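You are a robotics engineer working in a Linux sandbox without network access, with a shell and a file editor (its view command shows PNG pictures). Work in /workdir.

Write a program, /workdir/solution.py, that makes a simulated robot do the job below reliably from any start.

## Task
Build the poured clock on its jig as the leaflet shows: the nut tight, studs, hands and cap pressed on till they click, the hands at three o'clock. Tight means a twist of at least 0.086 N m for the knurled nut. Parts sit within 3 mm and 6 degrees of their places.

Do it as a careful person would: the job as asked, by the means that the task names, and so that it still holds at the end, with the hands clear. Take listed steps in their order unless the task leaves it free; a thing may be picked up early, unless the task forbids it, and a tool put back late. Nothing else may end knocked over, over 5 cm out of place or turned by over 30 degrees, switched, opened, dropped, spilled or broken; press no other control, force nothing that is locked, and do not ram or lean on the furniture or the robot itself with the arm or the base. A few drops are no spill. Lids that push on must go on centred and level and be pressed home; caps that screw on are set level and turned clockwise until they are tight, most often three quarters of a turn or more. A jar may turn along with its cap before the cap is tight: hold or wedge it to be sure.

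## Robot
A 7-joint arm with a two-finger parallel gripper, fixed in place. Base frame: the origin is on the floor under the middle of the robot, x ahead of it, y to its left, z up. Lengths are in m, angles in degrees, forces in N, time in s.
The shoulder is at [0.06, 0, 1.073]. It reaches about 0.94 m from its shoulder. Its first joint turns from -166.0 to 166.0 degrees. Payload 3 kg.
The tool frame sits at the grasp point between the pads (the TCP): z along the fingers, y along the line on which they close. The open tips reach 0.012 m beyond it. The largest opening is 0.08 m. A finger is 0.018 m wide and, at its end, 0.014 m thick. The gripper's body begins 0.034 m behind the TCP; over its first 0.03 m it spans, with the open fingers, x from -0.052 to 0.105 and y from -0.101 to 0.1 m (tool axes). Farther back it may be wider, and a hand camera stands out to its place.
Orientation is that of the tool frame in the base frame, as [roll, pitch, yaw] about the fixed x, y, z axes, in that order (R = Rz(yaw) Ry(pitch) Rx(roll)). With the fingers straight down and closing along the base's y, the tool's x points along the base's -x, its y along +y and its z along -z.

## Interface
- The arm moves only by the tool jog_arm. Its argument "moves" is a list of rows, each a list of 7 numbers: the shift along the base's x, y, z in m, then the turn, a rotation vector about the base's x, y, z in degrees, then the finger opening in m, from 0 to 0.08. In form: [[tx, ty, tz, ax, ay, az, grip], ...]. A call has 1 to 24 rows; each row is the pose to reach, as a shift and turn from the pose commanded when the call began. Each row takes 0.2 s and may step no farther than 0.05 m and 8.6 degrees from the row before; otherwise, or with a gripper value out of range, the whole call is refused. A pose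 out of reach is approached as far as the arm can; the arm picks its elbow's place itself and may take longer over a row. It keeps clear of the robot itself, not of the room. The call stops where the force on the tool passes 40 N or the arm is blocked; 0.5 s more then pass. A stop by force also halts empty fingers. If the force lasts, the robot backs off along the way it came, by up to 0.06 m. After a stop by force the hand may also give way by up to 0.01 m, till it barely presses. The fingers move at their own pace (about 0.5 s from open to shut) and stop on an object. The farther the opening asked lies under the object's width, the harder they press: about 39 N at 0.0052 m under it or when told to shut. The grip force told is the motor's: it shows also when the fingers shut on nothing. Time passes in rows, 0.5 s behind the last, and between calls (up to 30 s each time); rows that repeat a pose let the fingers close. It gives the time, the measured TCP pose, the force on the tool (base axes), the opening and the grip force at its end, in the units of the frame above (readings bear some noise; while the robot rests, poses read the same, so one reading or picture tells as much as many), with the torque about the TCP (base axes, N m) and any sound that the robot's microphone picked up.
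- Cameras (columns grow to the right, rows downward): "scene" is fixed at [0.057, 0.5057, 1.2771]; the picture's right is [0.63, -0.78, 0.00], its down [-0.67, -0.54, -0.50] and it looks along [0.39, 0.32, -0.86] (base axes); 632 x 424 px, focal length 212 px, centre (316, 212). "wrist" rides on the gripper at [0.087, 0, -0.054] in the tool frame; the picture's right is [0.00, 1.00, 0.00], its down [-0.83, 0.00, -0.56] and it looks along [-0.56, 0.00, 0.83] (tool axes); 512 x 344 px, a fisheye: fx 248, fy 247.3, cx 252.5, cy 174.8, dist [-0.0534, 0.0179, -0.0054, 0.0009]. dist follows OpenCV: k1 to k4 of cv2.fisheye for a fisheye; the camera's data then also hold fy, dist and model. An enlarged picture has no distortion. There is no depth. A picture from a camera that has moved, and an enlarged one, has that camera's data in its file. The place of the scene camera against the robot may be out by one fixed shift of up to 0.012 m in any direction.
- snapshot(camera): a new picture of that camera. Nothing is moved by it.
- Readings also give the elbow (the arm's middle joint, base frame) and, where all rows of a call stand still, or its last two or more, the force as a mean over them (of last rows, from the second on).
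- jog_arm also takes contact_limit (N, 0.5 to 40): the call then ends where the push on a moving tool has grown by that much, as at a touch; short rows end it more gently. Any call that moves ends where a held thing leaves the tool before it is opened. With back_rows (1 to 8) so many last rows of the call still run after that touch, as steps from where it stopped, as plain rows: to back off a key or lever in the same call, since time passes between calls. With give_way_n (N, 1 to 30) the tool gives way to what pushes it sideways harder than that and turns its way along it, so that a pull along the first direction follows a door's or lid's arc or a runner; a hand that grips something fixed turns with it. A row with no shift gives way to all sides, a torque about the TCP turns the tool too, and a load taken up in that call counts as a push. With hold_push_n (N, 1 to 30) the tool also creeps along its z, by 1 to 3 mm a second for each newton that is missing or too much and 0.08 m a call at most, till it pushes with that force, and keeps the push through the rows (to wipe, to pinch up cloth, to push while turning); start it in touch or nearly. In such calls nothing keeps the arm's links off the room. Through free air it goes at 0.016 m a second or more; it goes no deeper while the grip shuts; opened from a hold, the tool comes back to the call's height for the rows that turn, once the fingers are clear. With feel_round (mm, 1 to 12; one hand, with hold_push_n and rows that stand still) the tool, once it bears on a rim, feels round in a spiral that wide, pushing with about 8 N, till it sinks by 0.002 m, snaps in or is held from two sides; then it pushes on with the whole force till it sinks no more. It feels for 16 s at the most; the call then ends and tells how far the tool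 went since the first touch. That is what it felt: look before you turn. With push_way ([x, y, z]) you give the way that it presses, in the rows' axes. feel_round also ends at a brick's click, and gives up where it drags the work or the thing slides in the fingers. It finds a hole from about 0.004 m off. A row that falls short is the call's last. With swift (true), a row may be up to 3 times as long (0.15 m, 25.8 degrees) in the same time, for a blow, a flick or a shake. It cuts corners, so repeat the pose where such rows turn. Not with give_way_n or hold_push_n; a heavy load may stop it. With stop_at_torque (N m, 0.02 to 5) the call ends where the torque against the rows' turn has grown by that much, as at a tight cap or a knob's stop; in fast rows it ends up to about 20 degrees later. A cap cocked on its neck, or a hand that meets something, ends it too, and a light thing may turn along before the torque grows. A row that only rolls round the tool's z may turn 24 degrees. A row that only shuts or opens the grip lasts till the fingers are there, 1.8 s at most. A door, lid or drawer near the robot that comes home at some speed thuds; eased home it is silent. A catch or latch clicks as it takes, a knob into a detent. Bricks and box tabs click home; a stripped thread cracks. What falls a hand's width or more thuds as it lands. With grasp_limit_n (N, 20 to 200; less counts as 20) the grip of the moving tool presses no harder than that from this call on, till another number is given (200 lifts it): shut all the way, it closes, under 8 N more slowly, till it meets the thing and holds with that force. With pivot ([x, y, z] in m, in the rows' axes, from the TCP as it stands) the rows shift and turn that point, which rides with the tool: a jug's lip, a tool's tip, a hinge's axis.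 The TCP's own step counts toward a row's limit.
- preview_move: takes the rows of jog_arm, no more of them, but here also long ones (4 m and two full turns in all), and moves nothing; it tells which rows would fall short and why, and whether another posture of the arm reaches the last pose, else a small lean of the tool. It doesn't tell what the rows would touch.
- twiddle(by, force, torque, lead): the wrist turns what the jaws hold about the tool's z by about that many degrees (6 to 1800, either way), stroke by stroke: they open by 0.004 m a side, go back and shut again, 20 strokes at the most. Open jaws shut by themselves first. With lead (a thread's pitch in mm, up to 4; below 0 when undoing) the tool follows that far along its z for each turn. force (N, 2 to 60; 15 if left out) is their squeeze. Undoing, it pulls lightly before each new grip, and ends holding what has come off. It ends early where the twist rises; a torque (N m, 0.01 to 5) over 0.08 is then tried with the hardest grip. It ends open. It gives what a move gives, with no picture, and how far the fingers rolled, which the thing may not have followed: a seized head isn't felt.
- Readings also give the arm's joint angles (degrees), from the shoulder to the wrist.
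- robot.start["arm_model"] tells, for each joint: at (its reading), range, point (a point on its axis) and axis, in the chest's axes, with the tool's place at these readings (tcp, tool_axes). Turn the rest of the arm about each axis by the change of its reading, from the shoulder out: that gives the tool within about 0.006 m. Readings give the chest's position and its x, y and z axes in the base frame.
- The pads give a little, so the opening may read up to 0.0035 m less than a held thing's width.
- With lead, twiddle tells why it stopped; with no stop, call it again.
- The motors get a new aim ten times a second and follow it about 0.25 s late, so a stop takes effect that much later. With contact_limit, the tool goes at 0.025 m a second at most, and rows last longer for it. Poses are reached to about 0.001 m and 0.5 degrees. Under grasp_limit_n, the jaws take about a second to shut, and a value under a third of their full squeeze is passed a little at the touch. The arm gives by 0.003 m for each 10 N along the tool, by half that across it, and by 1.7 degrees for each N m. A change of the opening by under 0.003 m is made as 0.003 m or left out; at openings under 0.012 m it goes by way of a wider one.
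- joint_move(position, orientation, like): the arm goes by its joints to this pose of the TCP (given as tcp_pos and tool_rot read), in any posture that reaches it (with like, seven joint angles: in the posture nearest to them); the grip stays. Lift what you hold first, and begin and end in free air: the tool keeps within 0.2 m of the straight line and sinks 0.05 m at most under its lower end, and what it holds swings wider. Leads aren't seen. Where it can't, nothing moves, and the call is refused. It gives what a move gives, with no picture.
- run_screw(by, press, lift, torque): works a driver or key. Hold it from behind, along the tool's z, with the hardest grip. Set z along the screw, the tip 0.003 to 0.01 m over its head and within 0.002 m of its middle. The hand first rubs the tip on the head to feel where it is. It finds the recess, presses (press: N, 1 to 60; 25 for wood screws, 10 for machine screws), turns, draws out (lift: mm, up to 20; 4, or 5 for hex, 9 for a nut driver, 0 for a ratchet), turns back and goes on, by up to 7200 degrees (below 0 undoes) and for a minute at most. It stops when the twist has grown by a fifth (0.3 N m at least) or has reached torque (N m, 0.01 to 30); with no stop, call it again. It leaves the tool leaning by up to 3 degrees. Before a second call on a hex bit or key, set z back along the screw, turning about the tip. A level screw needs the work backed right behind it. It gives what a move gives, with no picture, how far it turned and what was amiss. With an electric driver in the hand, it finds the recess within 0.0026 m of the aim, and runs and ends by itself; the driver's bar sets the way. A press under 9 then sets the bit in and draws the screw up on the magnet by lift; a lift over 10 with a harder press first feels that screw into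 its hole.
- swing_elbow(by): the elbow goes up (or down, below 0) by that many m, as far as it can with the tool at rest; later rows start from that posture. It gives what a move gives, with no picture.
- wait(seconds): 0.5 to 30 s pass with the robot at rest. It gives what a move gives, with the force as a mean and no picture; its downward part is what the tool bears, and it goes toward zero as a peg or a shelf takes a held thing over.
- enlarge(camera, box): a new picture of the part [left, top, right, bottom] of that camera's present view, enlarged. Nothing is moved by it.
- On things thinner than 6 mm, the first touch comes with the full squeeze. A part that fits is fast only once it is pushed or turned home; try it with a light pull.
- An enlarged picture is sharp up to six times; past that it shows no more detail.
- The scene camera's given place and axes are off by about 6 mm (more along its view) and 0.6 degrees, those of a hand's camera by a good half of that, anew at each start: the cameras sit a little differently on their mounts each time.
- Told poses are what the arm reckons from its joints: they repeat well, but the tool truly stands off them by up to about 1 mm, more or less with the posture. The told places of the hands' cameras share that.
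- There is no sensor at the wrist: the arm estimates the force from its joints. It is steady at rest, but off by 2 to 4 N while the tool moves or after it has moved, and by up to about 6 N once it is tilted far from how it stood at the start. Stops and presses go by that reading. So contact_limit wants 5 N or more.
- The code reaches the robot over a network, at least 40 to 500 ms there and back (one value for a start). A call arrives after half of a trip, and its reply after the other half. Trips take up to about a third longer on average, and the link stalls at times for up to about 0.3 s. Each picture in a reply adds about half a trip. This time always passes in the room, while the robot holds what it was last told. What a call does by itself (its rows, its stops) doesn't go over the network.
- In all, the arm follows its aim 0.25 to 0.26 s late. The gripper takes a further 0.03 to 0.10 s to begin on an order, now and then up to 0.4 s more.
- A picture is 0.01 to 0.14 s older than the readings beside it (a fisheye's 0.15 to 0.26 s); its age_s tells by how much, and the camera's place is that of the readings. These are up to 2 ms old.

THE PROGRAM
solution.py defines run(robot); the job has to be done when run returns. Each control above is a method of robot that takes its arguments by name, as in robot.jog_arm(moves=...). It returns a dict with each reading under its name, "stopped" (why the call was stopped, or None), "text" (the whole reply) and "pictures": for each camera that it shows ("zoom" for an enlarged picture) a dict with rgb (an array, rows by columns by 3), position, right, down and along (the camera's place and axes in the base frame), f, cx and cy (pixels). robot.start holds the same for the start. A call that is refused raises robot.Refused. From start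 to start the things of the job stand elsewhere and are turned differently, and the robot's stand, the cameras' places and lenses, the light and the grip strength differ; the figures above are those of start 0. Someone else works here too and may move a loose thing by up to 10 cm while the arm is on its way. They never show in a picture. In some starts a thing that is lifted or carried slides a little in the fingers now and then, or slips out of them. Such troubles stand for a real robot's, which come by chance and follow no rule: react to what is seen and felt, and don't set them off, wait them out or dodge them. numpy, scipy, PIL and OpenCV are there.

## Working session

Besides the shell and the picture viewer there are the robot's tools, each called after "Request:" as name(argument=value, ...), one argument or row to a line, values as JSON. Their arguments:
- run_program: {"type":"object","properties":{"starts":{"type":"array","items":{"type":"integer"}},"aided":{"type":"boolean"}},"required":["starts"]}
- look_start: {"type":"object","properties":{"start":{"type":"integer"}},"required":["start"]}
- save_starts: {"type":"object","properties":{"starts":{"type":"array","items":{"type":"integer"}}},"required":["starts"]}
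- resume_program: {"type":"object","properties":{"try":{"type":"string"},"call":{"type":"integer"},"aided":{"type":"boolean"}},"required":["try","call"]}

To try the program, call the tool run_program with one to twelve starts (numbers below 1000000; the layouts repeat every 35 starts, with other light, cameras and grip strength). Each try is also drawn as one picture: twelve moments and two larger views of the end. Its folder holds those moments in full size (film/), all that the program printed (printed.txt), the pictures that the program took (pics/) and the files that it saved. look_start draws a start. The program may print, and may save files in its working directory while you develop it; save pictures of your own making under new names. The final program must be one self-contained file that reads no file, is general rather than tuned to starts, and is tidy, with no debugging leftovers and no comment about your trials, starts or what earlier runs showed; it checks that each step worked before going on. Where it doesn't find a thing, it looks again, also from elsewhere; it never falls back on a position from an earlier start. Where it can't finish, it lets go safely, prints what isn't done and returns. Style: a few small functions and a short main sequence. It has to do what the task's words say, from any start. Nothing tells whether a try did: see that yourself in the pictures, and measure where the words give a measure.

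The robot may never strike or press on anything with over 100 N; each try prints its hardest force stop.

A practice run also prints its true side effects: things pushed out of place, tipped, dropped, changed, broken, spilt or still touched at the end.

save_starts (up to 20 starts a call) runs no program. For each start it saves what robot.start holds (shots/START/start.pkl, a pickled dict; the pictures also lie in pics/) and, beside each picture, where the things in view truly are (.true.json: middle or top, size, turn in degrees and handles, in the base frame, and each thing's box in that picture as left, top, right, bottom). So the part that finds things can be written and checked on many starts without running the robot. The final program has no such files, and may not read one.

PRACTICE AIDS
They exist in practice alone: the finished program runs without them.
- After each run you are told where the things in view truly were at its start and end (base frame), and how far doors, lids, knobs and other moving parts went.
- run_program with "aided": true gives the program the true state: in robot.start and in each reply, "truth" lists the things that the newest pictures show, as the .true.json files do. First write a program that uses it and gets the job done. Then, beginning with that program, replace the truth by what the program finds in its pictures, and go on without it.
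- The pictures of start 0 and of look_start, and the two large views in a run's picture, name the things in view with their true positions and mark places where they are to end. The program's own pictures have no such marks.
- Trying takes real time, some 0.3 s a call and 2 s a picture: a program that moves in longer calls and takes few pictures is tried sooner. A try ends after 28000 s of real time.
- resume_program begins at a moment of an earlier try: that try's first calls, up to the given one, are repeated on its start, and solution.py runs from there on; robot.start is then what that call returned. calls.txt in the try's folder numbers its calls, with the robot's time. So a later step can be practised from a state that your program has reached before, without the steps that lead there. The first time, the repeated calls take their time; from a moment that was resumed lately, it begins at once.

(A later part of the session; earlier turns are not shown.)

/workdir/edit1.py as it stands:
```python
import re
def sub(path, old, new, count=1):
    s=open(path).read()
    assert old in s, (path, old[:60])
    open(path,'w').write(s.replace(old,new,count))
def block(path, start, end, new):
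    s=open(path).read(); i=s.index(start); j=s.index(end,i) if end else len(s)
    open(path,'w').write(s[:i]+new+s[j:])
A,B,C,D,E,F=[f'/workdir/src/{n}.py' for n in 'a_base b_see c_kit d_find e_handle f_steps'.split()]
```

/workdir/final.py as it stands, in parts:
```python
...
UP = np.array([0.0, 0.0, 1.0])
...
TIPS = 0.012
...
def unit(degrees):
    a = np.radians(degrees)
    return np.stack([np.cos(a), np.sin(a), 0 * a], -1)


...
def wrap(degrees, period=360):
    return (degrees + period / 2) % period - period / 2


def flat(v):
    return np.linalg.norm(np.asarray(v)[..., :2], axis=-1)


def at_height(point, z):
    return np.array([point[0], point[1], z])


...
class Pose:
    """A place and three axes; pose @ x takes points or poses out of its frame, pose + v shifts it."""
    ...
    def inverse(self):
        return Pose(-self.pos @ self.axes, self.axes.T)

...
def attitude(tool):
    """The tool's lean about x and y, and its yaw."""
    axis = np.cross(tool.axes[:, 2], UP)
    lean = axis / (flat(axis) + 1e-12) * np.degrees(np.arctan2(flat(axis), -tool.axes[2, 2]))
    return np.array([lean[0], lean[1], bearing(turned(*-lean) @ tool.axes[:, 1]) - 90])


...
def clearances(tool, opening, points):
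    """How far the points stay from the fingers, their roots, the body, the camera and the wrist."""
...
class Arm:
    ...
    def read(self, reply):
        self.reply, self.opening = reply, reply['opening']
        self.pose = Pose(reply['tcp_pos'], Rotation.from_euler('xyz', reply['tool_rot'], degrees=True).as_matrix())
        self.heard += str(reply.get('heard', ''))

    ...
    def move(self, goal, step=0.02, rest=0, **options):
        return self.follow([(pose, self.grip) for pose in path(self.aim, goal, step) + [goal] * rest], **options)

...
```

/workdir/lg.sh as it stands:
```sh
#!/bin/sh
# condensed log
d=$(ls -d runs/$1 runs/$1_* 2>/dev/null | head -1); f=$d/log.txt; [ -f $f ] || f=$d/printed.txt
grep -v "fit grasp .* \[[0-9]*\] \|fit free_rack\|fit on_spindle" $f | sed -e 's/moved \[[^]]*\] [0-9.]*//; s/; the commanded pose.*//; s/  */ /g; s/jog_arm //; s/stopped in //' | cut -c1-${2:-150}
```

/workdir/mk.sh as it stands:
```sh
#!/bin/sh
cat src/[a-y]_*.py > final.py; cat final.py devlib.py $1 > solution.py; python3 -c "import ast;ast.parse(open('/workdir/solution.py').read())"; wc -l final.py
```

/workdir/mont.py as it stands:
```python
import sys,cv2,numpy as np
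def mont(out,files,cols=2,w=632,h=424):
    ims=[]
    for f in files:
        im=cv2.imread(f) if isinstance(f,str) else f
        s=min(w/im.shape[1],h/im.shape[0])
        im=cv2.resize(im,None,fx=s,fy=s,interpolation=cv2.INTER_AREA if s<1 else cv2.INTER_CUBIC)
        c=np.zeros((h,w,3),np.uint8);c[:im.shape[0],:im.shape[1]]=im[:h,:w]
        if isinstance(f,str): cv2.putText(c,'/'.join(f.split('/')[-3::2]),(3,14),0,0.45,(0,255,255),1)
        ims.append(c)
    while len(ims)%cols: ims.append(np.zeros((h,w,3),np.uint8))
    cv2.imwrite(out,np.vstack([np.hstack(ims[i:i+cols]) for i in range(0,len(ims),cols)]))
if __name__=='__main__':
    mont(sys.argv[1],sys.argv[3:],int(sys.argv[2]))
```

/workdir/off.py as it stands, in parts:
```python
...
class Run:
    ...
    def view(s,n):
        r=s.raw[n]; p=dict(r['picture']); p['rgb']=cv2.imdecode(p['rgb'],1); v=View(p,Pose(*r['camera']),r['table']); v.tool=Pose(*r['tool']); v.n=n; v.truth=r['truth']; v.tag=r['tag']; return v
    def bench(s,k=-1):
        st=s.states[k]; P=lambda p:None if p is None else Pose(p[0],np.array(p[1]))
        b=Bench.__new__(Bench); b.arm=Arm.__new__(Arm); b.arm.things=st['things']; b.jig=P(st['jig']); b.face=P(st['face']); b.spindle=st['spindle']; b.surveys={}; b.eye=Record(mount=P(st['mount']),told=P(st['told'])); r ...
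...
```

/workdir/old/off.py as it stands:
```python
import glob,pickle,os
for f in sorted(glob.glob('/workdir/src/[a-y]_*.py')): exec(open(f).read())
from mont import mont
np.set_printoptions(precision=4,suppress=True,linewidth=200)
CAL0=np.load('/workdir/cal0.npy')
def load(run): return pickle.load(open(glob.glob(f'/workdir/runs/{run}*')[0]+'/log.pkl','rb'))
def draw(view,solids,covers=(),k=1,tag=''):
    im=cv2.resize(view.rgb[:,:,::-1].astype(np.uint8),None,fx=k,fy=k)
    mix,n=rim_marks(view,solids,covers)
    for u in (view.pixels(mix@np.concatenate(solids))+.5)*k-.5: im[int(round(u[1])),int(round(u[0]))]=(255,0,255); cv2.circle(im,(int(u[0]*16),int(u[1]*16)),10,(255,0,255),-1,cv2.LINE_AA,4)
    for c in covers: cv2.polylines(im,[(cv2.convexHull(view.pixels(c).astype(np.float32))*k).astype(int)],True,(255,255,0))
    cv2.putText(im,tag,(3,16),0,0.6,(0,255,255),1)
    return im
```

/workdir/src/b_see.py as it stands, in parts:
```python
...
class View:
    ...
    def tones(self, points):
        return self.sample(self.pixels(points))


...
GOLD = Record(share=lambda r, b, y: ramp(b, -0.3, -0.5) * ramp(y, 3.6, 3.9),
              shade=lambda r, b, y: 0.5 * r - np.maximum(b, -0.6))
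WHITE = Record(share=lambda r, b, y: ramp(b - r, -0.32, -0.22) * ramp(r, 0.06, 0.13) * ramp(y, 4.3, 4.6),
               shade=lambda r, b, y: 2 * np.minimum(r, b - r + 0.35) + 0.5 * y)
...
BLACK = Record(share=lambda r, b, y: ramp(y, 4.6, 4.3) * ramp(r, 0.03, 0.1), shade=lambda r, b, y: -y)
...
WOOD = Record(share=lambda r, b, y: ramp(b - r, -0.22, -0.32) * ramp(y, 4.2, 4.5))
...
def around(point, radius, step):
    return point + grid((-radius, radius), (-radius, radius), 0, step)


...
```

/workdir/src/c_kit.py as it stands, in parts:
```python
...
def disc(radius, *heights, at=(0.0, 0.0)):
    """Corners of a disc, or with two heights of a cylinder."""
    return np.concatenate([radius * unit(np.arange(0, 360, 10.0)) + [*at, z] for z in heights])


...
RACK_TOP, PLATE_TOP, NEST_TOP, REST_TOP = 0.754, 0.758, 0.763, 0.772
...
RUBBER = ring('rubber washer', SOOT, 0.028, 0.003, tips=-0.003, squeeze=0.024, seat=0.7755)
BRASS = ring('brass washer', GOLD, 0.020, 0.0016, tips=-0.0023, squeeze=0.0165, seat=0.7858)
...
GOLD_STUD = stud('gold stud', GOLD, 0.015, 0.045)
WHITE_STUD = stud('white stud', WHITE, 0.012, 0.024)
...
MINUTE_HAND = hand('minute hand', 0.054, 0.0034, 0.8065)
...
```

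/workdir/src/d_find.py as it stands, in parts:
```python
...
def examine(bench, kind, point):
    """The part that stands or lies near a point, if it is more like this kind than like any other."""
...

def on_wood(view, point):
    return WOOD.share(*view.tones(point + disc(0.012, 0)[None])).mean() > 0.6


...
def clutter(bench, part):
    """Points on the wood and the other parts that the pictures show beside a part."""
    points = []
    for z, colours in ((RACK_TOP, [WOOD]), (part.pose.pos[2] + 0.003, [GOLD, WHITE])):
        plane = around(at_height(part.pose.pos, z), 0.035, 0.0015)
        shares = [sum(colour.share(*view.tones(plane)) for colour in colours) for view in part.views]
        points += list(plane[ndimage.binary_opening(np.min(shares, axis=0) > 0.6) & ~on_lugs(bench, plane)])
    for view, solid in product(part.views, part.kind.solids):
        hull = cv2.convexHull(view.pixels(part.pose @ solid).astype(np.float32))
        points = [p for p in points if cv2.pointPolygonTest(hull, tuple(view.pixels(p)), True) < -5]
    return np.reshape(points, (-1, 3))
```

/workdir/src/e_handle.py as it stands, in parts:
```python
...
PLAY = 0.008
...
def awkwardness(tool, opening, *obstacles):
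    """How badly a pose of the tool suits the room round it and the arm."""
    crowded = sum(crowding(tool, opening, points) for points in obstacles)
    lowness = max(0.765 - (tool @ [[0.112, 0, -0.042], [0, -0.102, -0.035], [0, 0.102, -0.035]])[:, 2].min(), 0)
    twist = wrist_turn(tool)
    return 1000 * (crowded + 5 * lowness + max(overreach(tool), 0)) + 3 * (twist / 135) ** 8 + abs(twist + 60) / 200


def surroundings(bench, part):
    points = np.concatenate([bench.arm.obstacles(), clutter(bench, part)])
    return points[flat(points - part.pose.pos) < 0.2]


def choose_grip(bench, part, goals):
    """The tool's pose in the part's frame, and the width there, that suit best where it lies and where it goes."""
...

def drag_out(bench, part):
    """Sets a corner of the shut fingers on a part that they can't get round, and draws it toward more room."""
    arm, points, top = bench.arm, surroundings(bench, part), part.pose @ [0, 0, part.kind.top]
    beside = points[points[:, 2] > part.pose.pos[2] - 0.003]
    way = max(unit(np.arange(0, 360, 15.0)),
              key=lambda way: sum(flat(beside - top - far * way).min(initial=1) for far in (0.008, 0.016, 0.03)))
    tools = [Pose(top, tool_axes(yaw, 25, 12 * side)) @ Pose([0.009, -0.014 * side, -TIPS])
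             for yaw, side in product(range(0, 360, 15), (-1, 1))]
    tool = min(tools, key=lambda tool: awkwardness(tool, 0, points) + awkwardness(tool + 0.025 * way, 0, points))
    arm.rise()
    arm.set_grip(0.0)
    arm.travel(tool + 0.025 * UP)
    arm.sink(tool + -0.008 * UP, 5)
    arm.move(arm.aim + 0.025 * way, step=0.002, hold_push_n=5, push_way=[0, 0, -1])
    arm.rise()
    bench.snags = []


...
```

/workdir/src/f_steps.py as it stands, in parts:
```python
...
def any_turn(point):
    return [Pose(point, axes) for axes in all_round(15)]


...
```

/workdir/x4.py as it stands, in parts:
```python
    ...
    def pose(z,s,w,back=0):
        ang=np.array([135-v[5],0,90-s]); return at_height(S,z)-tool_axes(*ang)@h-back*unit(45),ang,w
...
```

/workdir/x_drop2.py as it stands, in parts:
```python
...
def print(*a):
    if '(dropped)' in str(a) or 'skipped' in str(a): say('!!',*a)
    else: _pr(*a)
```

Request:
run_program(
  starts=[1,2,3,4,5,6],
  aided=true,
)

```text
start 1: the program ran to its end; ended at 1608 s after 786 calls; force stops 6, the hardest at 49 N; side effects: none; picture: runs/043_start1/film.png
truly, at the start (base frame, m): clock movement middle [0.283, 0.473, 0.769], turned -103.0 degrees; heart clock face middle [0.114, 0.82, 0.776], turned -63.0 degrees; rubber washer middle [0.441, 0.384, 0.758], turned 146.0 degrees; brass washer middle [0.491, 0.351, 0.758], turned 146.0 degrees; gold hour stud middle [0.349, 0.624, 0.752], turned -108.0 degrees; gold hour stud middle [0.328, 0.538, 0.748], turned -94.0 degrees; gold hour stud middle [0.416, 0.534, 0.755], turned 135.0 degrees; gold hour stud middle [0.439, 0.511, 0.755], turned 135.0 degrees; knurled nut middle [0.469, 0.426, 0.761], turned 146.0 degrees; hour hand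 middle [0.506, 0.461, 0.76], turned -34.0 degrees; minute hand middle [0.578, 0.472, 0.76], turned -34.0 degrees; centre cap middle [0.519, 0.392, 0.763], turned 146.0 degrees
truly, at the end (base frame, m): 
[91] FETCHED rubber washer
[124] FETCHED brass washer
[154] fetch: the fingers met something
[174] fetch: the fingers met something
[187] fetch: the fingers met something
[209] fetch: the fingers met something
[250] FETCHED minute hand
[292] turned once
[378] set_hand: it lay the wrong way up
[430] set_hand: the fingers met something
[483] set_hand: the arm did not get where it was sent
[538] set_hand: the arm did not get where it was sent
[595] set_hand: the arm did not get where it was sent
[652] set_hand: the arm did not get where it was sent
[714] set_hand: the arm did not get where it was sent
[783] set_hand: the fingers met something
[784] GAVE UP set_hand failed again and again
[784] clicked False

start 2: the program ran to its end; ended at 1051 s after 496 calls; force stops 0; side effects: none; picture: runs/043_start2/film.png
truly, at the start (base frame, m): clock movement middle [0.516, 0.25, 0.769], turned -144.0 degrees; heart clock face middle [0.657, 0.461, 0.776], turned -129.0 degrees; rubber washer middle [0.493, -0.066, 0.758], turned 89.0 degrees; brass washer middle [0.492, -0.126, 0.758], turned 89.0 degrees; gold hour stud middle [0.608, 0.101, 0.755], turned 91.0 degrees; gold hour stud middle [0.609, 0.068, 0.755], turned 91.0 degrees; gold hour stud middle [0.61, 0.035, 0.755], turned 91.0 degrees; gold hour stud middle [0.611, 0.002, 0.755], turned 91.0 degrees; knurled nut middle [0.543, -0.068, 0.761], turned 89.0 degrees; hour hand middle [0.593, -0.08, 0.76], turned -91.0 degrees; minute hand middle [0.64, -0.135, 0.76],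 turned -91.0 degrees; centre cap middle [0.542, -0.127, 0.763], turned 89.0 degrees; stud rack middle [0.643, 0.052, 0.747], turned -89.0 degrees; parts board middle [0.577, -0.098, 0.75], turned -91.0 degrees
truly, at the end (base frame, m): clock movement middle [0.694, 0.249, 0.787], turned -90.0 degrees; heart clock face middle [0.657, 0.461, 0.776], turned -129.0 degrees; rubber washer middle [0.474, 0.349, 0.741], turned -157.0 degrees; gold hour stud middle [0.608, 0.099, 0.755], turned 92.0 degrees; gold hour stud middle [0.609, 0.066, 0.755], turned 92.0 degrees; gold hour stud middle [0.61, 0.033, 0.755], turned 92.0 degrees; gold hour stud middle [0.611, 0.0, 0.755], turned 92.0 degrees; white hour stud middle [0.641, 0.1, 0.755], turned 92.0 degrees; white hour stud middle [0.785, 0.122, 0.748], turned -141.0 degrees; white hour stud middle [0.808, 0.169, 0.748], turned -164.0 degrees; white hour stud middle [0.644, 0.001, 0.755], turned 92.0 degrees; white hour stud middle [0.8, 0.251, 0.748], turned 7.0 degrees; white hour stud middle [0.772, 0.04, 0.748], turned 169.0 degrees; white hour stud middle [0.784, 0.076, 0.748], turned 52.0 degrees; white hour stud middle [0.833, 0.054, 0.748], turned -34.0 degrees; knurled nut middle [0.458, -0.029, 0.758], turned 80.0 degrees
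[93] FETCHED rubber washer
[119] fetch: the fingers met something
[138] fetch: the fingers met something
[150] fetch: the fingers met something
[169] fetch: the fingers met something
[181] fetch: the fingers met something
[200] fetch: the fingers met something
[212] fetch: the fingers met something
[231] fetch: the fingers met something
[232] GAVE UP fetch failed again and again
[275] fetch: the fingers met something
[296] fetch: the fingers met something
[308] fetch: the fingers met something
[329] fetch: the fingers met something
[343] fetch: the fingers met something
[362] fetch: the fingers met something
[403] FETCHED minute hand
[444] turned once
[494] clicked True

start 3: the program ran to its end; ended at 2209 s after 1420 calls; force stops 0; side effects: none; picture: runs/043_start3/film.png
truly, at the start (base frame, m): clock movement middle [0.475, 0.019, 0.769], turned 11.0 degrees; heart clock face middle [0.642, 0.358, 0.776], turned -73.0 degrees; rubber washer middle [0.488, -0.174, 0.758], turned 88.0 degrees; brass washer middle [0.486, -0.234, 0.758], turned 88.0 degrees; gold hour stud middle [0.594, 0.05, 0.748], turned 134.0 degrees; gold hour stud middle [0.555, -0.039, 0.755], turned 89.0 degrees; gold hour stud middle [0.554, -0.072, 0.755], turned 89.0 degrees; gold hour stud middle [0.554, -0.105, 0.755], turned 89.0 degrees; knurled nut middle [0.538, -0.176, 0.761], turned 88.0 degrees; hour hand middle [0.587, -0.189, 0.76], turned -92.0 degrees; minute hand middle [0.634, -0.244, 0.76], turned -92.0 degrees; centre cap middle [0.536, -0.236, 0.763], turned 88.0 degrees; parts board middle [0.571, -0.207, 0.75], turned -92.0 degrees; stud rack middle [0.588, -0.056, 0.747], turned -91.0 degrees
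truly, at the end (base frame, m): clock movement middle [0.645, 0.15, 0.787], turned -90.0 degrees; heart clock face middle [0.642, 0.358, 0.776], turned -73.0 degrees; rubber washer middle [0.426, 0.25, 0.741], turned -160.0 degrees; brass washer middle [0.427, 0.221, 0.741], turned 111.0 degrees; gold hour stud middle [0.594, 0.05, 0.748], turned 135.0 degrees; gold hour stud middle [0.555, -0.039, 0.755], turned 89.0 degrees; gold hour stud middle [0.554, -0.072, 0.755], turned 89.0 degrees; gold hour stud middle [0.554, -0.105, 0.755], turned 89.0 degrees; white hour stud middle [0.667, 0.014, 0.748], turned 66.0 degrees; white hour stud middle [0.588, -0.04, 0.755], turned 89.0 degrees; white hour stud middle [0.587, -0.073, 0.755], turned 89.0 degrees; white hour stud middle [0.704, -0.121, 0.748], turned -78.0 degrees; white hour stud middle [0.763, 0.055, 0.748], turned 44.0 degrees; white hour stud middle [0.743, -0.018, 0.748], turned 101.0 degrees; white hour stud middle [0.62, -0.073, 0.755], turned 89.0 degrees; white hour stud middle [0.67, -0.016, 0.748], turned -1.0 degrees
[91] FETCHED rubber washer
[118] fetch: the fingers met something
[138] fetch: the fingers met something
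[157] FETCHED brass washer
[280] fetch: no minute hand was found
[399] fetch: no minute hand was found
[518] fetch: no minute hand was found
[649] fetch: no minute hand was found
[772] fetch: no minute hand was found
[911] fetch: no minute hand was found
[1042] fetch: no minute hand was found
[1182] fetch: no minute hand was found
[1183] GAVE UP fetch failed again and again
[1224] turned once
[1315] set_hand: it lay the wrong way up
[1333] set_hand: it is no longer where it was
[1350] set_hand: the fingers met something
[1418] clicked True

start 4: the program ran to its end; ended at 681 s after 361 calls; force stops 1, the hardest at 40 N; side effects: none; picture: runs/043_start4/film.png
truly, at the start (base frame, m): clock movement middle [0.121, 0.428, 0.769], turned -97.0 degrees; heart clock face middle [0.042, 0.677, 0.776], turned -68.0 degrees; rubber washer middle [0.406, 0.125, 0.758], turned 136.0 degrees; brass washer middle [0.45, 0.084, 0.758], turned 136.0 degrees; gold hour stud middle [0.362, 0.353, 0.755], turned 136.0 degrees; gold hour stud middle [0.305, 0.348, 0.748], turned -1.0 degrees; gold hour stud middle [0.409, 0.307, 0.755], turned 136.0 degrees; gold hour stud middle [0.433, 0.284, 0.755], turned 136.0 degrees; white hour stud middle [0.467, 0.416, 0.748], turned -48.0 degrees; white hour stud middle [0.408, 0.354, 0.755], turned 136.0 degrees; white hour stud middle [0.442, 0.451, 0.748], turned 103.0 degrees; white hour stud middle [0.456, 0.308, 0.755], turned 136.0 degrees; white hour stud middle [0.381, 0.437, 0.748], turned -50.0 degrees; white hour stud middle [0.408, 0.554, 0.748], turned -112.0 degrees; knurled nut middle [0.441, 0.161, 0.761], turned 136.0 degrees; hour hand middle [0.484, 0.189, 0.76], turned -44.0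 degrees
truly, at the end (base frame, m): clock movement middle [0.28, 0.492, 0.787], turned -45.0 degrees; heart clock face middle [0.042, 0.677, 0.776], turned -68.0 degrees; brass washer middle [0.077, 0.388, 0.741], turned 159.0 degrees; gold hour stud middle [0.363, 0.352, 0.755], turned 136.0 degrees; gold hour stud middle [0.305, 0.338, 0.747], turned -1.0 degrees; gold hour stud middle [0.411, 0.306, 0.755], turned 136.0 degrees; gold hour stud middle [0.435, 0.283, 0.755], turned 136.0 degrees; white hour stud middle [0.467, 0.416, 0.748], turned -48.0 degrees; white hour stud middle [0.41, 0.353, 0.755], turned 137.0 degrees; white hour stud middle [0.442, 0.451, 0.748], turned 103.0 degrees; white hour stud middle [0.457, 0.307, 0.755], turned 137.0 degrees; white hour stud middle [0.381, 0.437, 0.748], turned -50.0 degrees; white hour stud middle [0.408, 0.554, 0.748], turned -112.0 degrees; white hour stud middle [0.532, 0.413, 0.748], turned -154.0 degrees; white hour stud middle [0.508, 0.358, 0.748], turned -122.0 degrees; knurled nut middle [0.432, 0.167, 0.761], turned 133.0 degrees
[91] FETCHED rubber washer
[117] fetch: the fingers met something
[137] fetch: the fingers met something
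[156] FETCHED brass washer
[190] fetch: the fingers met something
[214] fetch: the fingers met something
[226] fetch: the fingers met something
[247] fetch: the fingers met something
[261] fetch: the fingers met something
[280] fetch: the fingers met something
[296] fetch: the fingers met something
[315] fetch: the fingers met something
[316] GAVE UP fetch failed again and again
[355] SCENARIO BROKE the arm did not get where it was sent

start 5: the program ran to its end; ended at 586 s after 274 calls; force stops 0; side effects: none; picture: runs/043_start5/film.png
truly, at the start (base frame, m): clock movement middle [0.192, 0.476, 0.769], turned 17.0 degrees; heart clock face middle [0.063, 0.765, 0.776], turned -48.0 degrees; rubber washer middle [0.42, 0.262, 0.758], turned 126.0 degrees; brass washer middle [0.455, 0.214, 0.758], turned 126.0 degrees; gold hour stud middle [0.379, 0.471, 0.755], turned 131.0 degrees; gold hour stud middle [0.401, 0.447, 0.755], turned 131.0 degrees; gold hour stud middle [0.423, 0.422, 0.755], turned 131.0 degrees; gold hour stud middle [0.444, 0.397, 0.755], turned 131.0 degrees; white hour stud middle [0.405, 0.665, 0.748], turned -121.0 degrees; white hour stud middle [0.483, 0.536, 0.748], turned 45.0 degrees; white hour stud middle [0.522, 0.518, 0.748], turned -63.0 degrees; white hour stud middle [0.545, 0.491, 0.748], turned 66.0 degrees; white hour stud middle [0.474, 0.615, 0.748], turned -6.0 degrees; white hour stud middle [0.453, 0.637, 0.748], turned -139.0 degrees; white hour stud middle [0.523, 0.572, 0.748], turned 167.0 degrees; knurled nut middle [0.46, 0.292, 0.761], turned 126.0 degrees
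truly, at the end (base frame, m): clock movement middle [0.315, 0.598, 0.787], turned -45.0 degrees; heart clock face middle [0.063, 0.765, 0.776], turned -48.0 degrees; rubber washer middle [0.085, 0.508, 0.741], turned -141.0 degrees; brass washer middle [0.109, 0.491, 0.741], turned 173.0 degrees; gold hour stud middle [0.379, 0.471, 0.755], turned 131.0 degrees; gold hour stud middle [0.401, 0.447, 0.755], turned 131.0 degrees; gold hour stud middle [0.423, 0.422, 0.755], turned 131.0 degrees; gold hour stud middle [0.444, 0.397, 0.755], turned 131.0 degrees; white hour stud middle [0.405, 0.665, 0.748], turned -121.0 degrees; white hour stud middle [0.483, 0.536, 0.748], turned 45.0 degrees; white hour stud middle [0.522, 0.518, 0.748], turned -63.0 degrees; white hour stud middle [0.545, 0.491, 0.748], turned 66.0 degrees; white hour stud middle [0.474, 0.615, 0.748], turned -6.0 degrees; white hour stud middle [0.453, 0.637, 0.748], turned -139.0 degrees; white hour stud middle [0.523, 0.572, 0.748], turned 167.0 degrees; white hour stud middle [0.616, 0.45, 0.748], turned -180.0 degrees
[91] FETCHED rubber washer
[124] FETCHED brass washer
[154] fetch: the fingers met something
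[174] fetch: the fingers met something
[187] fetch: the fingers met something
[209] fetch: the fingers met something
[229] FETCHED minute hand
[268] SCENARIO BROKE the arm did not get where it was sent

start 6: the program ran to its end; ended at 793 s after 377 calls; force stops 0; side effects: none; picture: runs/043_start6/film.png
truly, at the start (base frame, m): clock movement middle [0.472, 0.307, 0.769], turned 146.0 degrees; heart clock face middle [0.578, 0.503, 0.776], turned -91.0 degrees; rubber washer middle [0.45, -0.115, 0.758], turned 87.0 degrees; brass washer middle [0.447, -0.175, 0.758], turned 87.0 degrees; gold hour stud middle [0.496, 0.092, 0.748], turned 155.0 degrees; gold hour stud middle [0.593, 0.099, 0.748], turned -41.0 degrees; gold hour stud middle [0.622, -0.017, 0.755], turned 90.0 degrees; gold hour stud middle [0.622, -0.05, 0.755], turned 90.0 degrees; knurled nut middle [0.5, -0.118, 0.761], turned 87.0 degrees; hour hand middle [0.55, -0.132, 0.76], turned -93.0 degrees; minute hand middle [0.595, -0.188, 0.76], turned -93.0 degrees; centre cap middle [0.497, -0.178, 0.763], turned 87.0 degrees; face rest middle [0.584, 0.503, 0.756], turned -85.0 degrees
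truly, at the end (base frame, m): clock movement middle [0.644, 0.201, 0.787], turned -90.0 degrees; heart clock face middle [0.578, 0.503, 0.776], turned -91.0 degrees; rubber washer middle [0.423, 0.301, 0.741], turned -4.0 degrees; brass washer middle [0.425, 0.27, 0.741], turned 113.0 degrees; gold hour stud middle [0.496, 0.092, 0.748], turned 155.0 degrees; gold hour stud middle [0.582, 0.104, 0.747], turned -122.0 degrees; gold hour stud middle [0.622, -0.017, 0.755], turned 90.0 degrees; gold hour stud middle [0.622, -0.05, 0.755], turned 90.0 degrees; white hour stud middle [0.686, 0.109, 0.748], turned -121.0 degrees; white hour stud middle [0.733, 0.074, 0.748], turned 153.0 degrees; white hour stud middle [0.655, -0.016, 0.755], turned 90.0 degrees; white hour stud middle [0.655, -0.049, 0.755], turned 90.0 degrees; white hour stud middle [0.767, 0.06, 0.748], turned 139.0 degrees; white hour stud middle [0.688, 0.017, 0.755], turned 90.0 degrees; white hour stud middle [0.746, 0.02, 0.748], turned -25.0 degrees; white hour stud middle [0.688, -0.049, 0.755], turned 90.0 degrees
[107] FETCHED rubber washer
[141] FETCHED brass washer
[175] FETCHED minute hand
[217] turned once
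[304] set_hand: it lay the wrong way up
[375] clicked True
```

```bash
cd /workdir; ./lg.sh 043_start4 150 | awk -F'[][ ]' '$2>=160' | grep "DUMP\|DRAG\|TURN\|grip at\|#\|examine minute\|!!" | cut -c1-135 | head -42; ./lg.sh 043_start5 200 | tail -5;  ./lg.sh 043_start1 170 | awk -F'[][ ]' '$2>=360 && $2<=490' | grep "TURN\|grip at\|#\|examine hour\|!!" | head -24
```

```text
[165 291] fit examine minute hand 0 [54, 55] [0.5306 0.1699 0.7584] yaw 42.8 tilt 0.0 q 0.97 
[165 291] grip at [ 0.405 -0.038 0.758] yaw -2 lean 0 shift 0 tips -2.5 w 0.014 clear [235. 232. 215. 191. 184.] over -281
[172 309] DUMP minute hand (0.0980660669353425, -0.03)
[187 333] fit examine minute hand 0 [61, 62] [0.3208 0.3935 0.7421] yaw -135.3 tilt 0.0 q 0.96 
[187 333] grip at [ 0.098 -0.029 0.742] yaw 0 lean 0 shift -5 tips -2.5 w 0.014 clear [-9. 2. 8. 18. 36.] over -309
[190 341] # [0.3178, 0.3895, 0.7704] F [-3.2, -4.5, 8.7] w 0.0221 row 8: touch
[190 341] !! fetch: the fingers met something
[203 360] fit examine minute hand 0 [67, 68] [0.3211 0.393 0.7418] yaw -135.3 tilt 0.0 q 0.96 
[205 366] grip at [ 0.099 -0.029 0.742] yaw 0 lean 16 shift -33 tips -1.0 w 0.009 clear [-8. 0. 5. 11. 22.] over -281
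[208 371] # [0.3029, 0.3756, 0.7721] F [0.2, -0.7, 2.2] w 0.0168 row 7: touch
[208 371] DRAG minute hand [ 0.099 -0.029 0.742]
[212 380] # [0.3131, 0.3859, 0.7625] F [-0.4, -1.8, 1.1] w 0.0 row 9: touch
[214 385] !! fetch: the fingers met something
[223 398] fit examine minute hand 0 [73, 74] [0.3138 0.3697 0.7422] yaw -135.8 tilt 0.0 q 0.95 
[223 398] grip at [ 0.11 -0.051 0.742] yaw -1 lean 0 shift 5 tips -2.5 w 0.014 clear [ 0. 2. 8. 18. 36.] over -322
[226 407] # [0.3173, 0.3732, 0.77] F [0.0, -1.0, 1.3] w 0.0229 row 8: touch
[226 407] !! fetch: the fingers met something
[236 421] fit examine minute hand 0 [78, 79] [0.3136 0.3701 0.7424] yaw -135.5 tilt 0.0 q 0.96 
[238 427] grip at [ 0.11 -0.051 0.742] yaw 0 lean 8 shift -15 tips -2.2 w 0.009 clear [-1. 0. 1. 19. 28.] over -314
[241 433] # [0.3051, 0.3619, 0.7592] F [-1.2, 0.0, 1.6] w 0.0168 row 12: touch
[241 433] DRAG minute hand [ 0.11 -0.051 0.742]
[245 444] # [0.3184, 0.3798, 0.7626] F [0.0, -2.2, 1.2] w 0.0 row 9: touch
[247 449] !! fetch: the fingers met something
[256 464] fit examine minute hand 0 [84, 85] [0.3347 0.3828 0.7416] yaw -135.3 tilt 0.0 q 0.96 
[258 469] grip at [ 0.116 -0.027 0.742] yaw 0 lean 0 shift -20 tips -2.5 w 0.009 clear [-0. 1. 6. 18. 35.] over -324
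[261 474] # [0.321, 0.3686, 0.7661] F [-2.0, -1.1, 1.9] w 0.017 row 9: touch
[261 474] !! fetch: the fingers met something
[271 489] fit examine minute hand 0 [90, 91] [0.3345 0.3831 0.7425] yaw -135.3 tilt 0.0 q 0.96 
[271 489] grip at [ 0.115 -0.027 0.742] yaw 0 lean 0 shift 0 tips -2.5 w 0.014 clear [-2. 2. 11. 18. 36.] over -305
[274 497] # [0.3345, 0.3833, 0.766] F [-1.7, -0.9, 0.5] w 0.0221 row 9: touch
[274 497] DRAG minute hand [ 0.115 -0.027 0.742]
[278 508] # [0.3362, 0.3946, 0.763] F [-1.6, -1.2, 1.6] w 0.0 row 8: touch
[280 513] !! fetch: the fingers met something
[293 532] fit examine minute hand 0 [97, 98] [0.3181 0.3653 0.7425] yaw -135.4 tilt 0.0 q 0.96 
[293 532] grip at [ 0.116 -0.051 0.743] yaw 0 lean 8 shift -5 tips -1.8 w 0.014 clear [-1. 1. 4. 15. 29.] over -306
[296 541] # [0.3163, 0.3647, 0.7669] F [-2.4, -0.5, 2.8] w 0.0231 row 9: touch
[296 541] !! fetch: the fingers met something
[306 556] fit examine minute hand 0 [102, 103] [0.3179 0.3657 0.7426] yaw -135.4 tilt 0.0 q 0.96 
[306 556] grip at [ 0.116 -0.051 0.743] yaw 0 lean 16 shift 5 tips -1.0 w 0.014 clear [-1. 0. 11. 14. 27.] over -267
[309 564] # [0.3263, 0.375, 0.7679] F [-1.7, -0.8, 2.3] w 0.0218 row 8: touch
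[309 564] DRAG minute hand [ 0.116 -0.051 0.743]
[313 572] # [0.3078, 0.3697, 0.7625] F [-0.6, -0.5, 2.3] w 0.0 row 8: touch
[260 539] grip at [ 0.051 -0.175 0.743] yaw 164 lean 47 shift -7 tips 4.4 w 0.014 clear [ 37. 48. 60. 74. 125.] over -368
[263 550] fit grasp hour hand [82, 83, 84] [0.2196 0.4315 0.7422] yaw 28.9 tilt 1.5 q 1.00 
[268 567] # [0.2101, 0.4403, 0.8213] F [-0.9, 0.5, 0.1] w 0.0129 {'out of reach, approached as far as the arm can': "row 12 (row 12: the arm would meet the robot's body; short by 0.0 m and 6.0 degrees
[268 567] !! SCENARIO BROKE the arm did not get where it was sent
[274 586] end real 729 cpu 80
[365 795] fit examine hour hand 0 [106, 107] [0.1841 0.5373 0.7434] yaw 30.9 tilt 0.0 q 0.94 
[369 803] fit examine hour hand 0 [108, 109] [0.1841 0.5376 0.7429] yaw 31.0 tilt 0.0 q 0.95 
[369 803] grip at [ 0.05 -0.175 0.743] yaw 166 lean 47 shift -7 tips 4.4 w 0.014 clear [ 37. 50. 65. 73. 125.] over -283
[378 835] !! set_hand: it lay the wrong way up
[392 863] fit examine hour hand 0 [115, 116] [0.0953 0.5757 0.7429] yaw 43.8 tilt 0.0 q 0.76 
[427 934] fit examine hour hand 0 [132, 133] [0.1491 0.5583 0.7458] yaw -50.7 tilt 78.2 q 0.68 
[427 934] grip at [ 0.01 -0.185 0.746] yaw 75 lean 78 shift 0 tips -2.2 w 0.014 clear [36. 33. 32. 39. 97.] over -249
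[430 946] # [0.1025, 0.5305, 0.7671] F [-2.5, -2.0, 9.5] w 0.0208 row 3: touch
[430 946] !! set_hand: the fingers met something
[444 975] fit examine hour hand 0 [139, 140] [0.0953 0.5756 0.7429] yaw 43.6 tilt 0.0 q 0.75 
[480 1039] fit examine hour hand 0 [157, 158] [0.1501 0.5582 0.7449] yaw -53.0 tilt 41.6 q 0.63 
[482 1044] grip at [ 0.011 -0.184 0.745] yaw 78 lean 42 shift -30 tips -2.2 w 0.009 clear [ 27. 20. -23. 22. -3.] over -122
[483 1048] # [0.2015, 0.5504, 0.7954] F [0.7, -2.8, 3.0] w 0.0165 row 16: the force on the tool passed its limit at 40 N (the 
[483 1048] !! set_hand: the arm did not get where it was sent
```

```bash
cd /workdir; cat > ed48.py <<'E'
from edit1 import *
block(E,"def drag_out(","    tools = [Pose(top",'''def drag_out(bench, part):
    """Sets a corner of the shut fingers on a part that they can't get round, and draws it toward more room."""
    def room(way):
        gaps = [flat(beside - top - far * way).min(initial=0.025) for far in (0.008, 0.016, 0.03)]
        return sum(gaps) - 0.012 * way @ bench.jig.axes[:, 1]

    arm, points, top = bench.arm, surroundings(bench, part), part.pose @ [0, 0, part.kind.top]
    beside = points[points[:, 2] > part.pose.pos[2] - 0.003]
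    shift = max(0.02, 0.8 * part.kind.size) * max(unit(np.arange(0, 360, 15.0)), key=room)
''')
sub(E,"awkwardness(tool + 0.025 * way, 0, points)","awkwardness(tool + shift, 0, points)")
sub(E,"arm.move(arm.aim + 0.025 * way, step=0.002","arm.move(arm.aim + shift, step=0.002")
sub(D,"""def on_wood(view, point):
    return WOOD.share(*view.tones(point + disc(0.012, 0)[None])).mean() > 0.6""","""def on_wood(view, point, radius=0.012):
    return WOOD.share(*view.tones(point + disc(radius, 0)[None])).mean() > 0.6""")
sub(D,'''    """Points on the wood and the other parts that the pictures show beside a part."""
    points = []
    for z, colours in ((RACK_TOP, [WOOD]), (part.pose.pos[2] + 0.003, [GOLD, WHITE])):
        plane = around(at_height(part.pose.pos, z), 0.035, 0.0015)''','''    """Points on the other parts that the pictures show beside a part, and on the rack or the board's dark pegs."""
    points, middle = [], part.pose.pos
    on_board = middle[2] < RACK_TOP and all(on_wood(view, middle, part.kind.width / 2 + 0.008) for view in part.views)
    for z, colours in ((RACK_TOP, [BLACK if on_board else WOOD]), (middle[2] + 0.003, [GOLD, WHITE])):
        plane = around(at_height(middle, z), 0.035, 0.0015)''')
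E
python3 ed48.py; ./lg.sh 043_start2 150 | awk -F'[][ ]' '$2>=100 && $2<=200' | grep "DRAG\|grip at\|#\|examine brass" | cut -c1-120 | head -14
cat > z3.py <<'E'
exec(open('/workdir/off.py').read())
for run,ns,kind in (('042_start99',(120,121),BRASS),('042_start90',(58,59),WHITE_STUD),('042_start87',(78,79),GOLD_STUD),('043_start4',(61,62),MINUTE_HAND),('043_start4',(84,85),MINUTE_HAND),('042_start82',(89,90),RUBBER)):
    R=Run(run); b=R.bench(-1); b.fitted=[]; b.snags=[]; b.arm.things.pop('face',None)
    views=[R.view(n) for n in ns]; b.stereo=lambda *a:views
    f=[f for f in R.fits if f['views']==list(ns) and f['kind']==kind.name][0]
    p=examine(b,kind,np.array(f['pose'][0])); c=clutter(b,p)
    g,w=choose_grip(b,p,any_turn(b.jig.pos+0.8*UP)); t=p.pose@g
    print(run,len(c),all(on_wood(v,p.pose.pos,kind.width/2+.008) for v in views),'yaw',round(wrap(attitude(t)[2]-b.jig.yaw-90)),np.round(clearances(t,w+PLAY,c[c[:,2]>t.pos[2]-TIPS-.0005])*1e3),np.round(b.jig.inverse()@p.pose.pos,3),np.round(b.jig.inverse()@c.mean(0),3))
    b.arm.rise=b.arm.set_grip=b.arm.travel=b.arm.sink=lambda *a,**k:None; b.arm.aim=Pose(); b.arm.move=lambda g,**k:print('   drag',np.round(g.pos@b.jig.axes,3))
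    drag_out(b,p)
E
python3 z3.py; awk 'length>120{print FILENAME":"FNR": "length}' src/*.py
```

```text
[102 196] fit examine brass washer 0 [35, 36] [ 0.4925 -0.1261 0.7576] yaw -0.0 tilt 0.0 q 1.00 | true [-0.5 0.1 0.4] ya
[102 196] grip at [ 0.376 -0.194 0.758] yaw -30 lean 0 shift 0 tips -2.3 w 0.02 clear [270. 256. 196. 273. 208.] over -3
[116 222] fit examine brass washer 0 [39, 40] [ 0.5103 -0.0754 0.7482] yaw 0.1 tilt 0.0 q 0.99 | true [-0.3 -0.6 0.8] ya
[116 222] grip at [ 0.325 -0.176 0.748] yaw 0 lean 16 shift -4 tips -0.8 w 0.02 clear [-7. 8. 30. 37. 95.] over -269
[119 233] # [0.5098, -0.0755, 0.7625] F [-1.5, -2.7, -0.3] w 0.0283 row 13: touch
[129 246] fit examine brass washer 0 [44, 45] [ 0.5102 -0.0755 0.7485] yaw -0.1 tilt 0.0 q 0.98 | true [-0.2 -0.5 0.5] y
[129 246] grip at [ 0.325 -0.177 0.748] yaw 90 lean 16 shift 4 tips -0.8 w 0.02 clear [-7. 8. 30. 37. 95.] over -309
[132 258] # [0.5105, -0.0797, 0.7759] F [-0.8, -4.1, 1.6] w 0.0281 row 8: touch
[132 258] DRAG brass washer [ 0.325 -0.177 0.748]
[136 267] # [0.5214, -0.0808, 0.7661] F [-2.0, 0.2, 0.7] w 0.0 row 7: touch
[147 285] fit examine brass washer 0 [49, 50] [ 0.4925 -0.0635 0.7485] yaw -0.1 tilt 0.0 q 0.88 | true [-0.5 -0.5 0.5] y
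[147 285] grip at [ 0.313 -0.194 0.748] yaw 0 lean 16 shift -4 tips -0.8 w 0.02 clear [-7. 8. 30. 37. 95.] over -287
[150 297] # [0.4921, -0.0633, 0.7625] F [-2.8, -1.0, 0.4] w 0.0281 row 14: touch
[160 310] fit examine brass washer 0 [54, 55] [ 0.4925 -0.0636 0.7485] yaw -0.1 tilt 0.0 q 0.87 | true [-0.5 -0.4 0.5] y
042_start99 68 True yaw 105 [  5.  12.  39.  46. 104.] [ 0.363 -0.143  0.748] [ 0.381 -0.148  0.754]
   drag [-0.014  0.014  0.   ]
042_start90 728 False yaw 58 [-6.  6. 30. 37. 95.] [ 0.125 -0.005  0.747] [0.14  0.001 0.753]
   drag [-0.005 -0.019  0.   ]
042_start87 389 False yaw 34 [ -5.  15.  42.  49. 107.] [ 0.111 -0.002  0.75 ] [ 0.131 -0.001  0.754]
   drag [ 0.005 -0.019  0.   ]
043_start4 495 False yaw 0 [-9.  6. 33. 40. 98.] [ 0.098 -0.029  0.742] [ 0.08  -0.036  0.754]
   drag [ 0.022 -0.037  0.   ]
043_start4 538 False yaw 0 [-0.  5. 32. 39. 97.] [ 0.116 -0.027  0.741] [ 0.13  -0.027  0.753]
   drag [ 0.    -0.043  0.   ]
042_start82 625 False yaw -84 [  0.  20.  47.  54. 112.] [ 0.09  -0.043  0.751] [ 0.071 -0.049  0.754]
   drag [0.02 0.   0.  ]
```

```bash
cd /workdir; ./mk.sh; cp final.py solution.py; cp -r src old/src_044; python3 -m pyflakes solution.py 2>&1 | head; grep -n "say(\|DEV\|open(" solution.py | head; ls runs | grep -oE "start[0-9]+" | sed 's/start//' | sort -n | uniq | tail -5
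```

```text
1459 final.py
python3.13: No module named pyflakes
89
90
98
99
100
```

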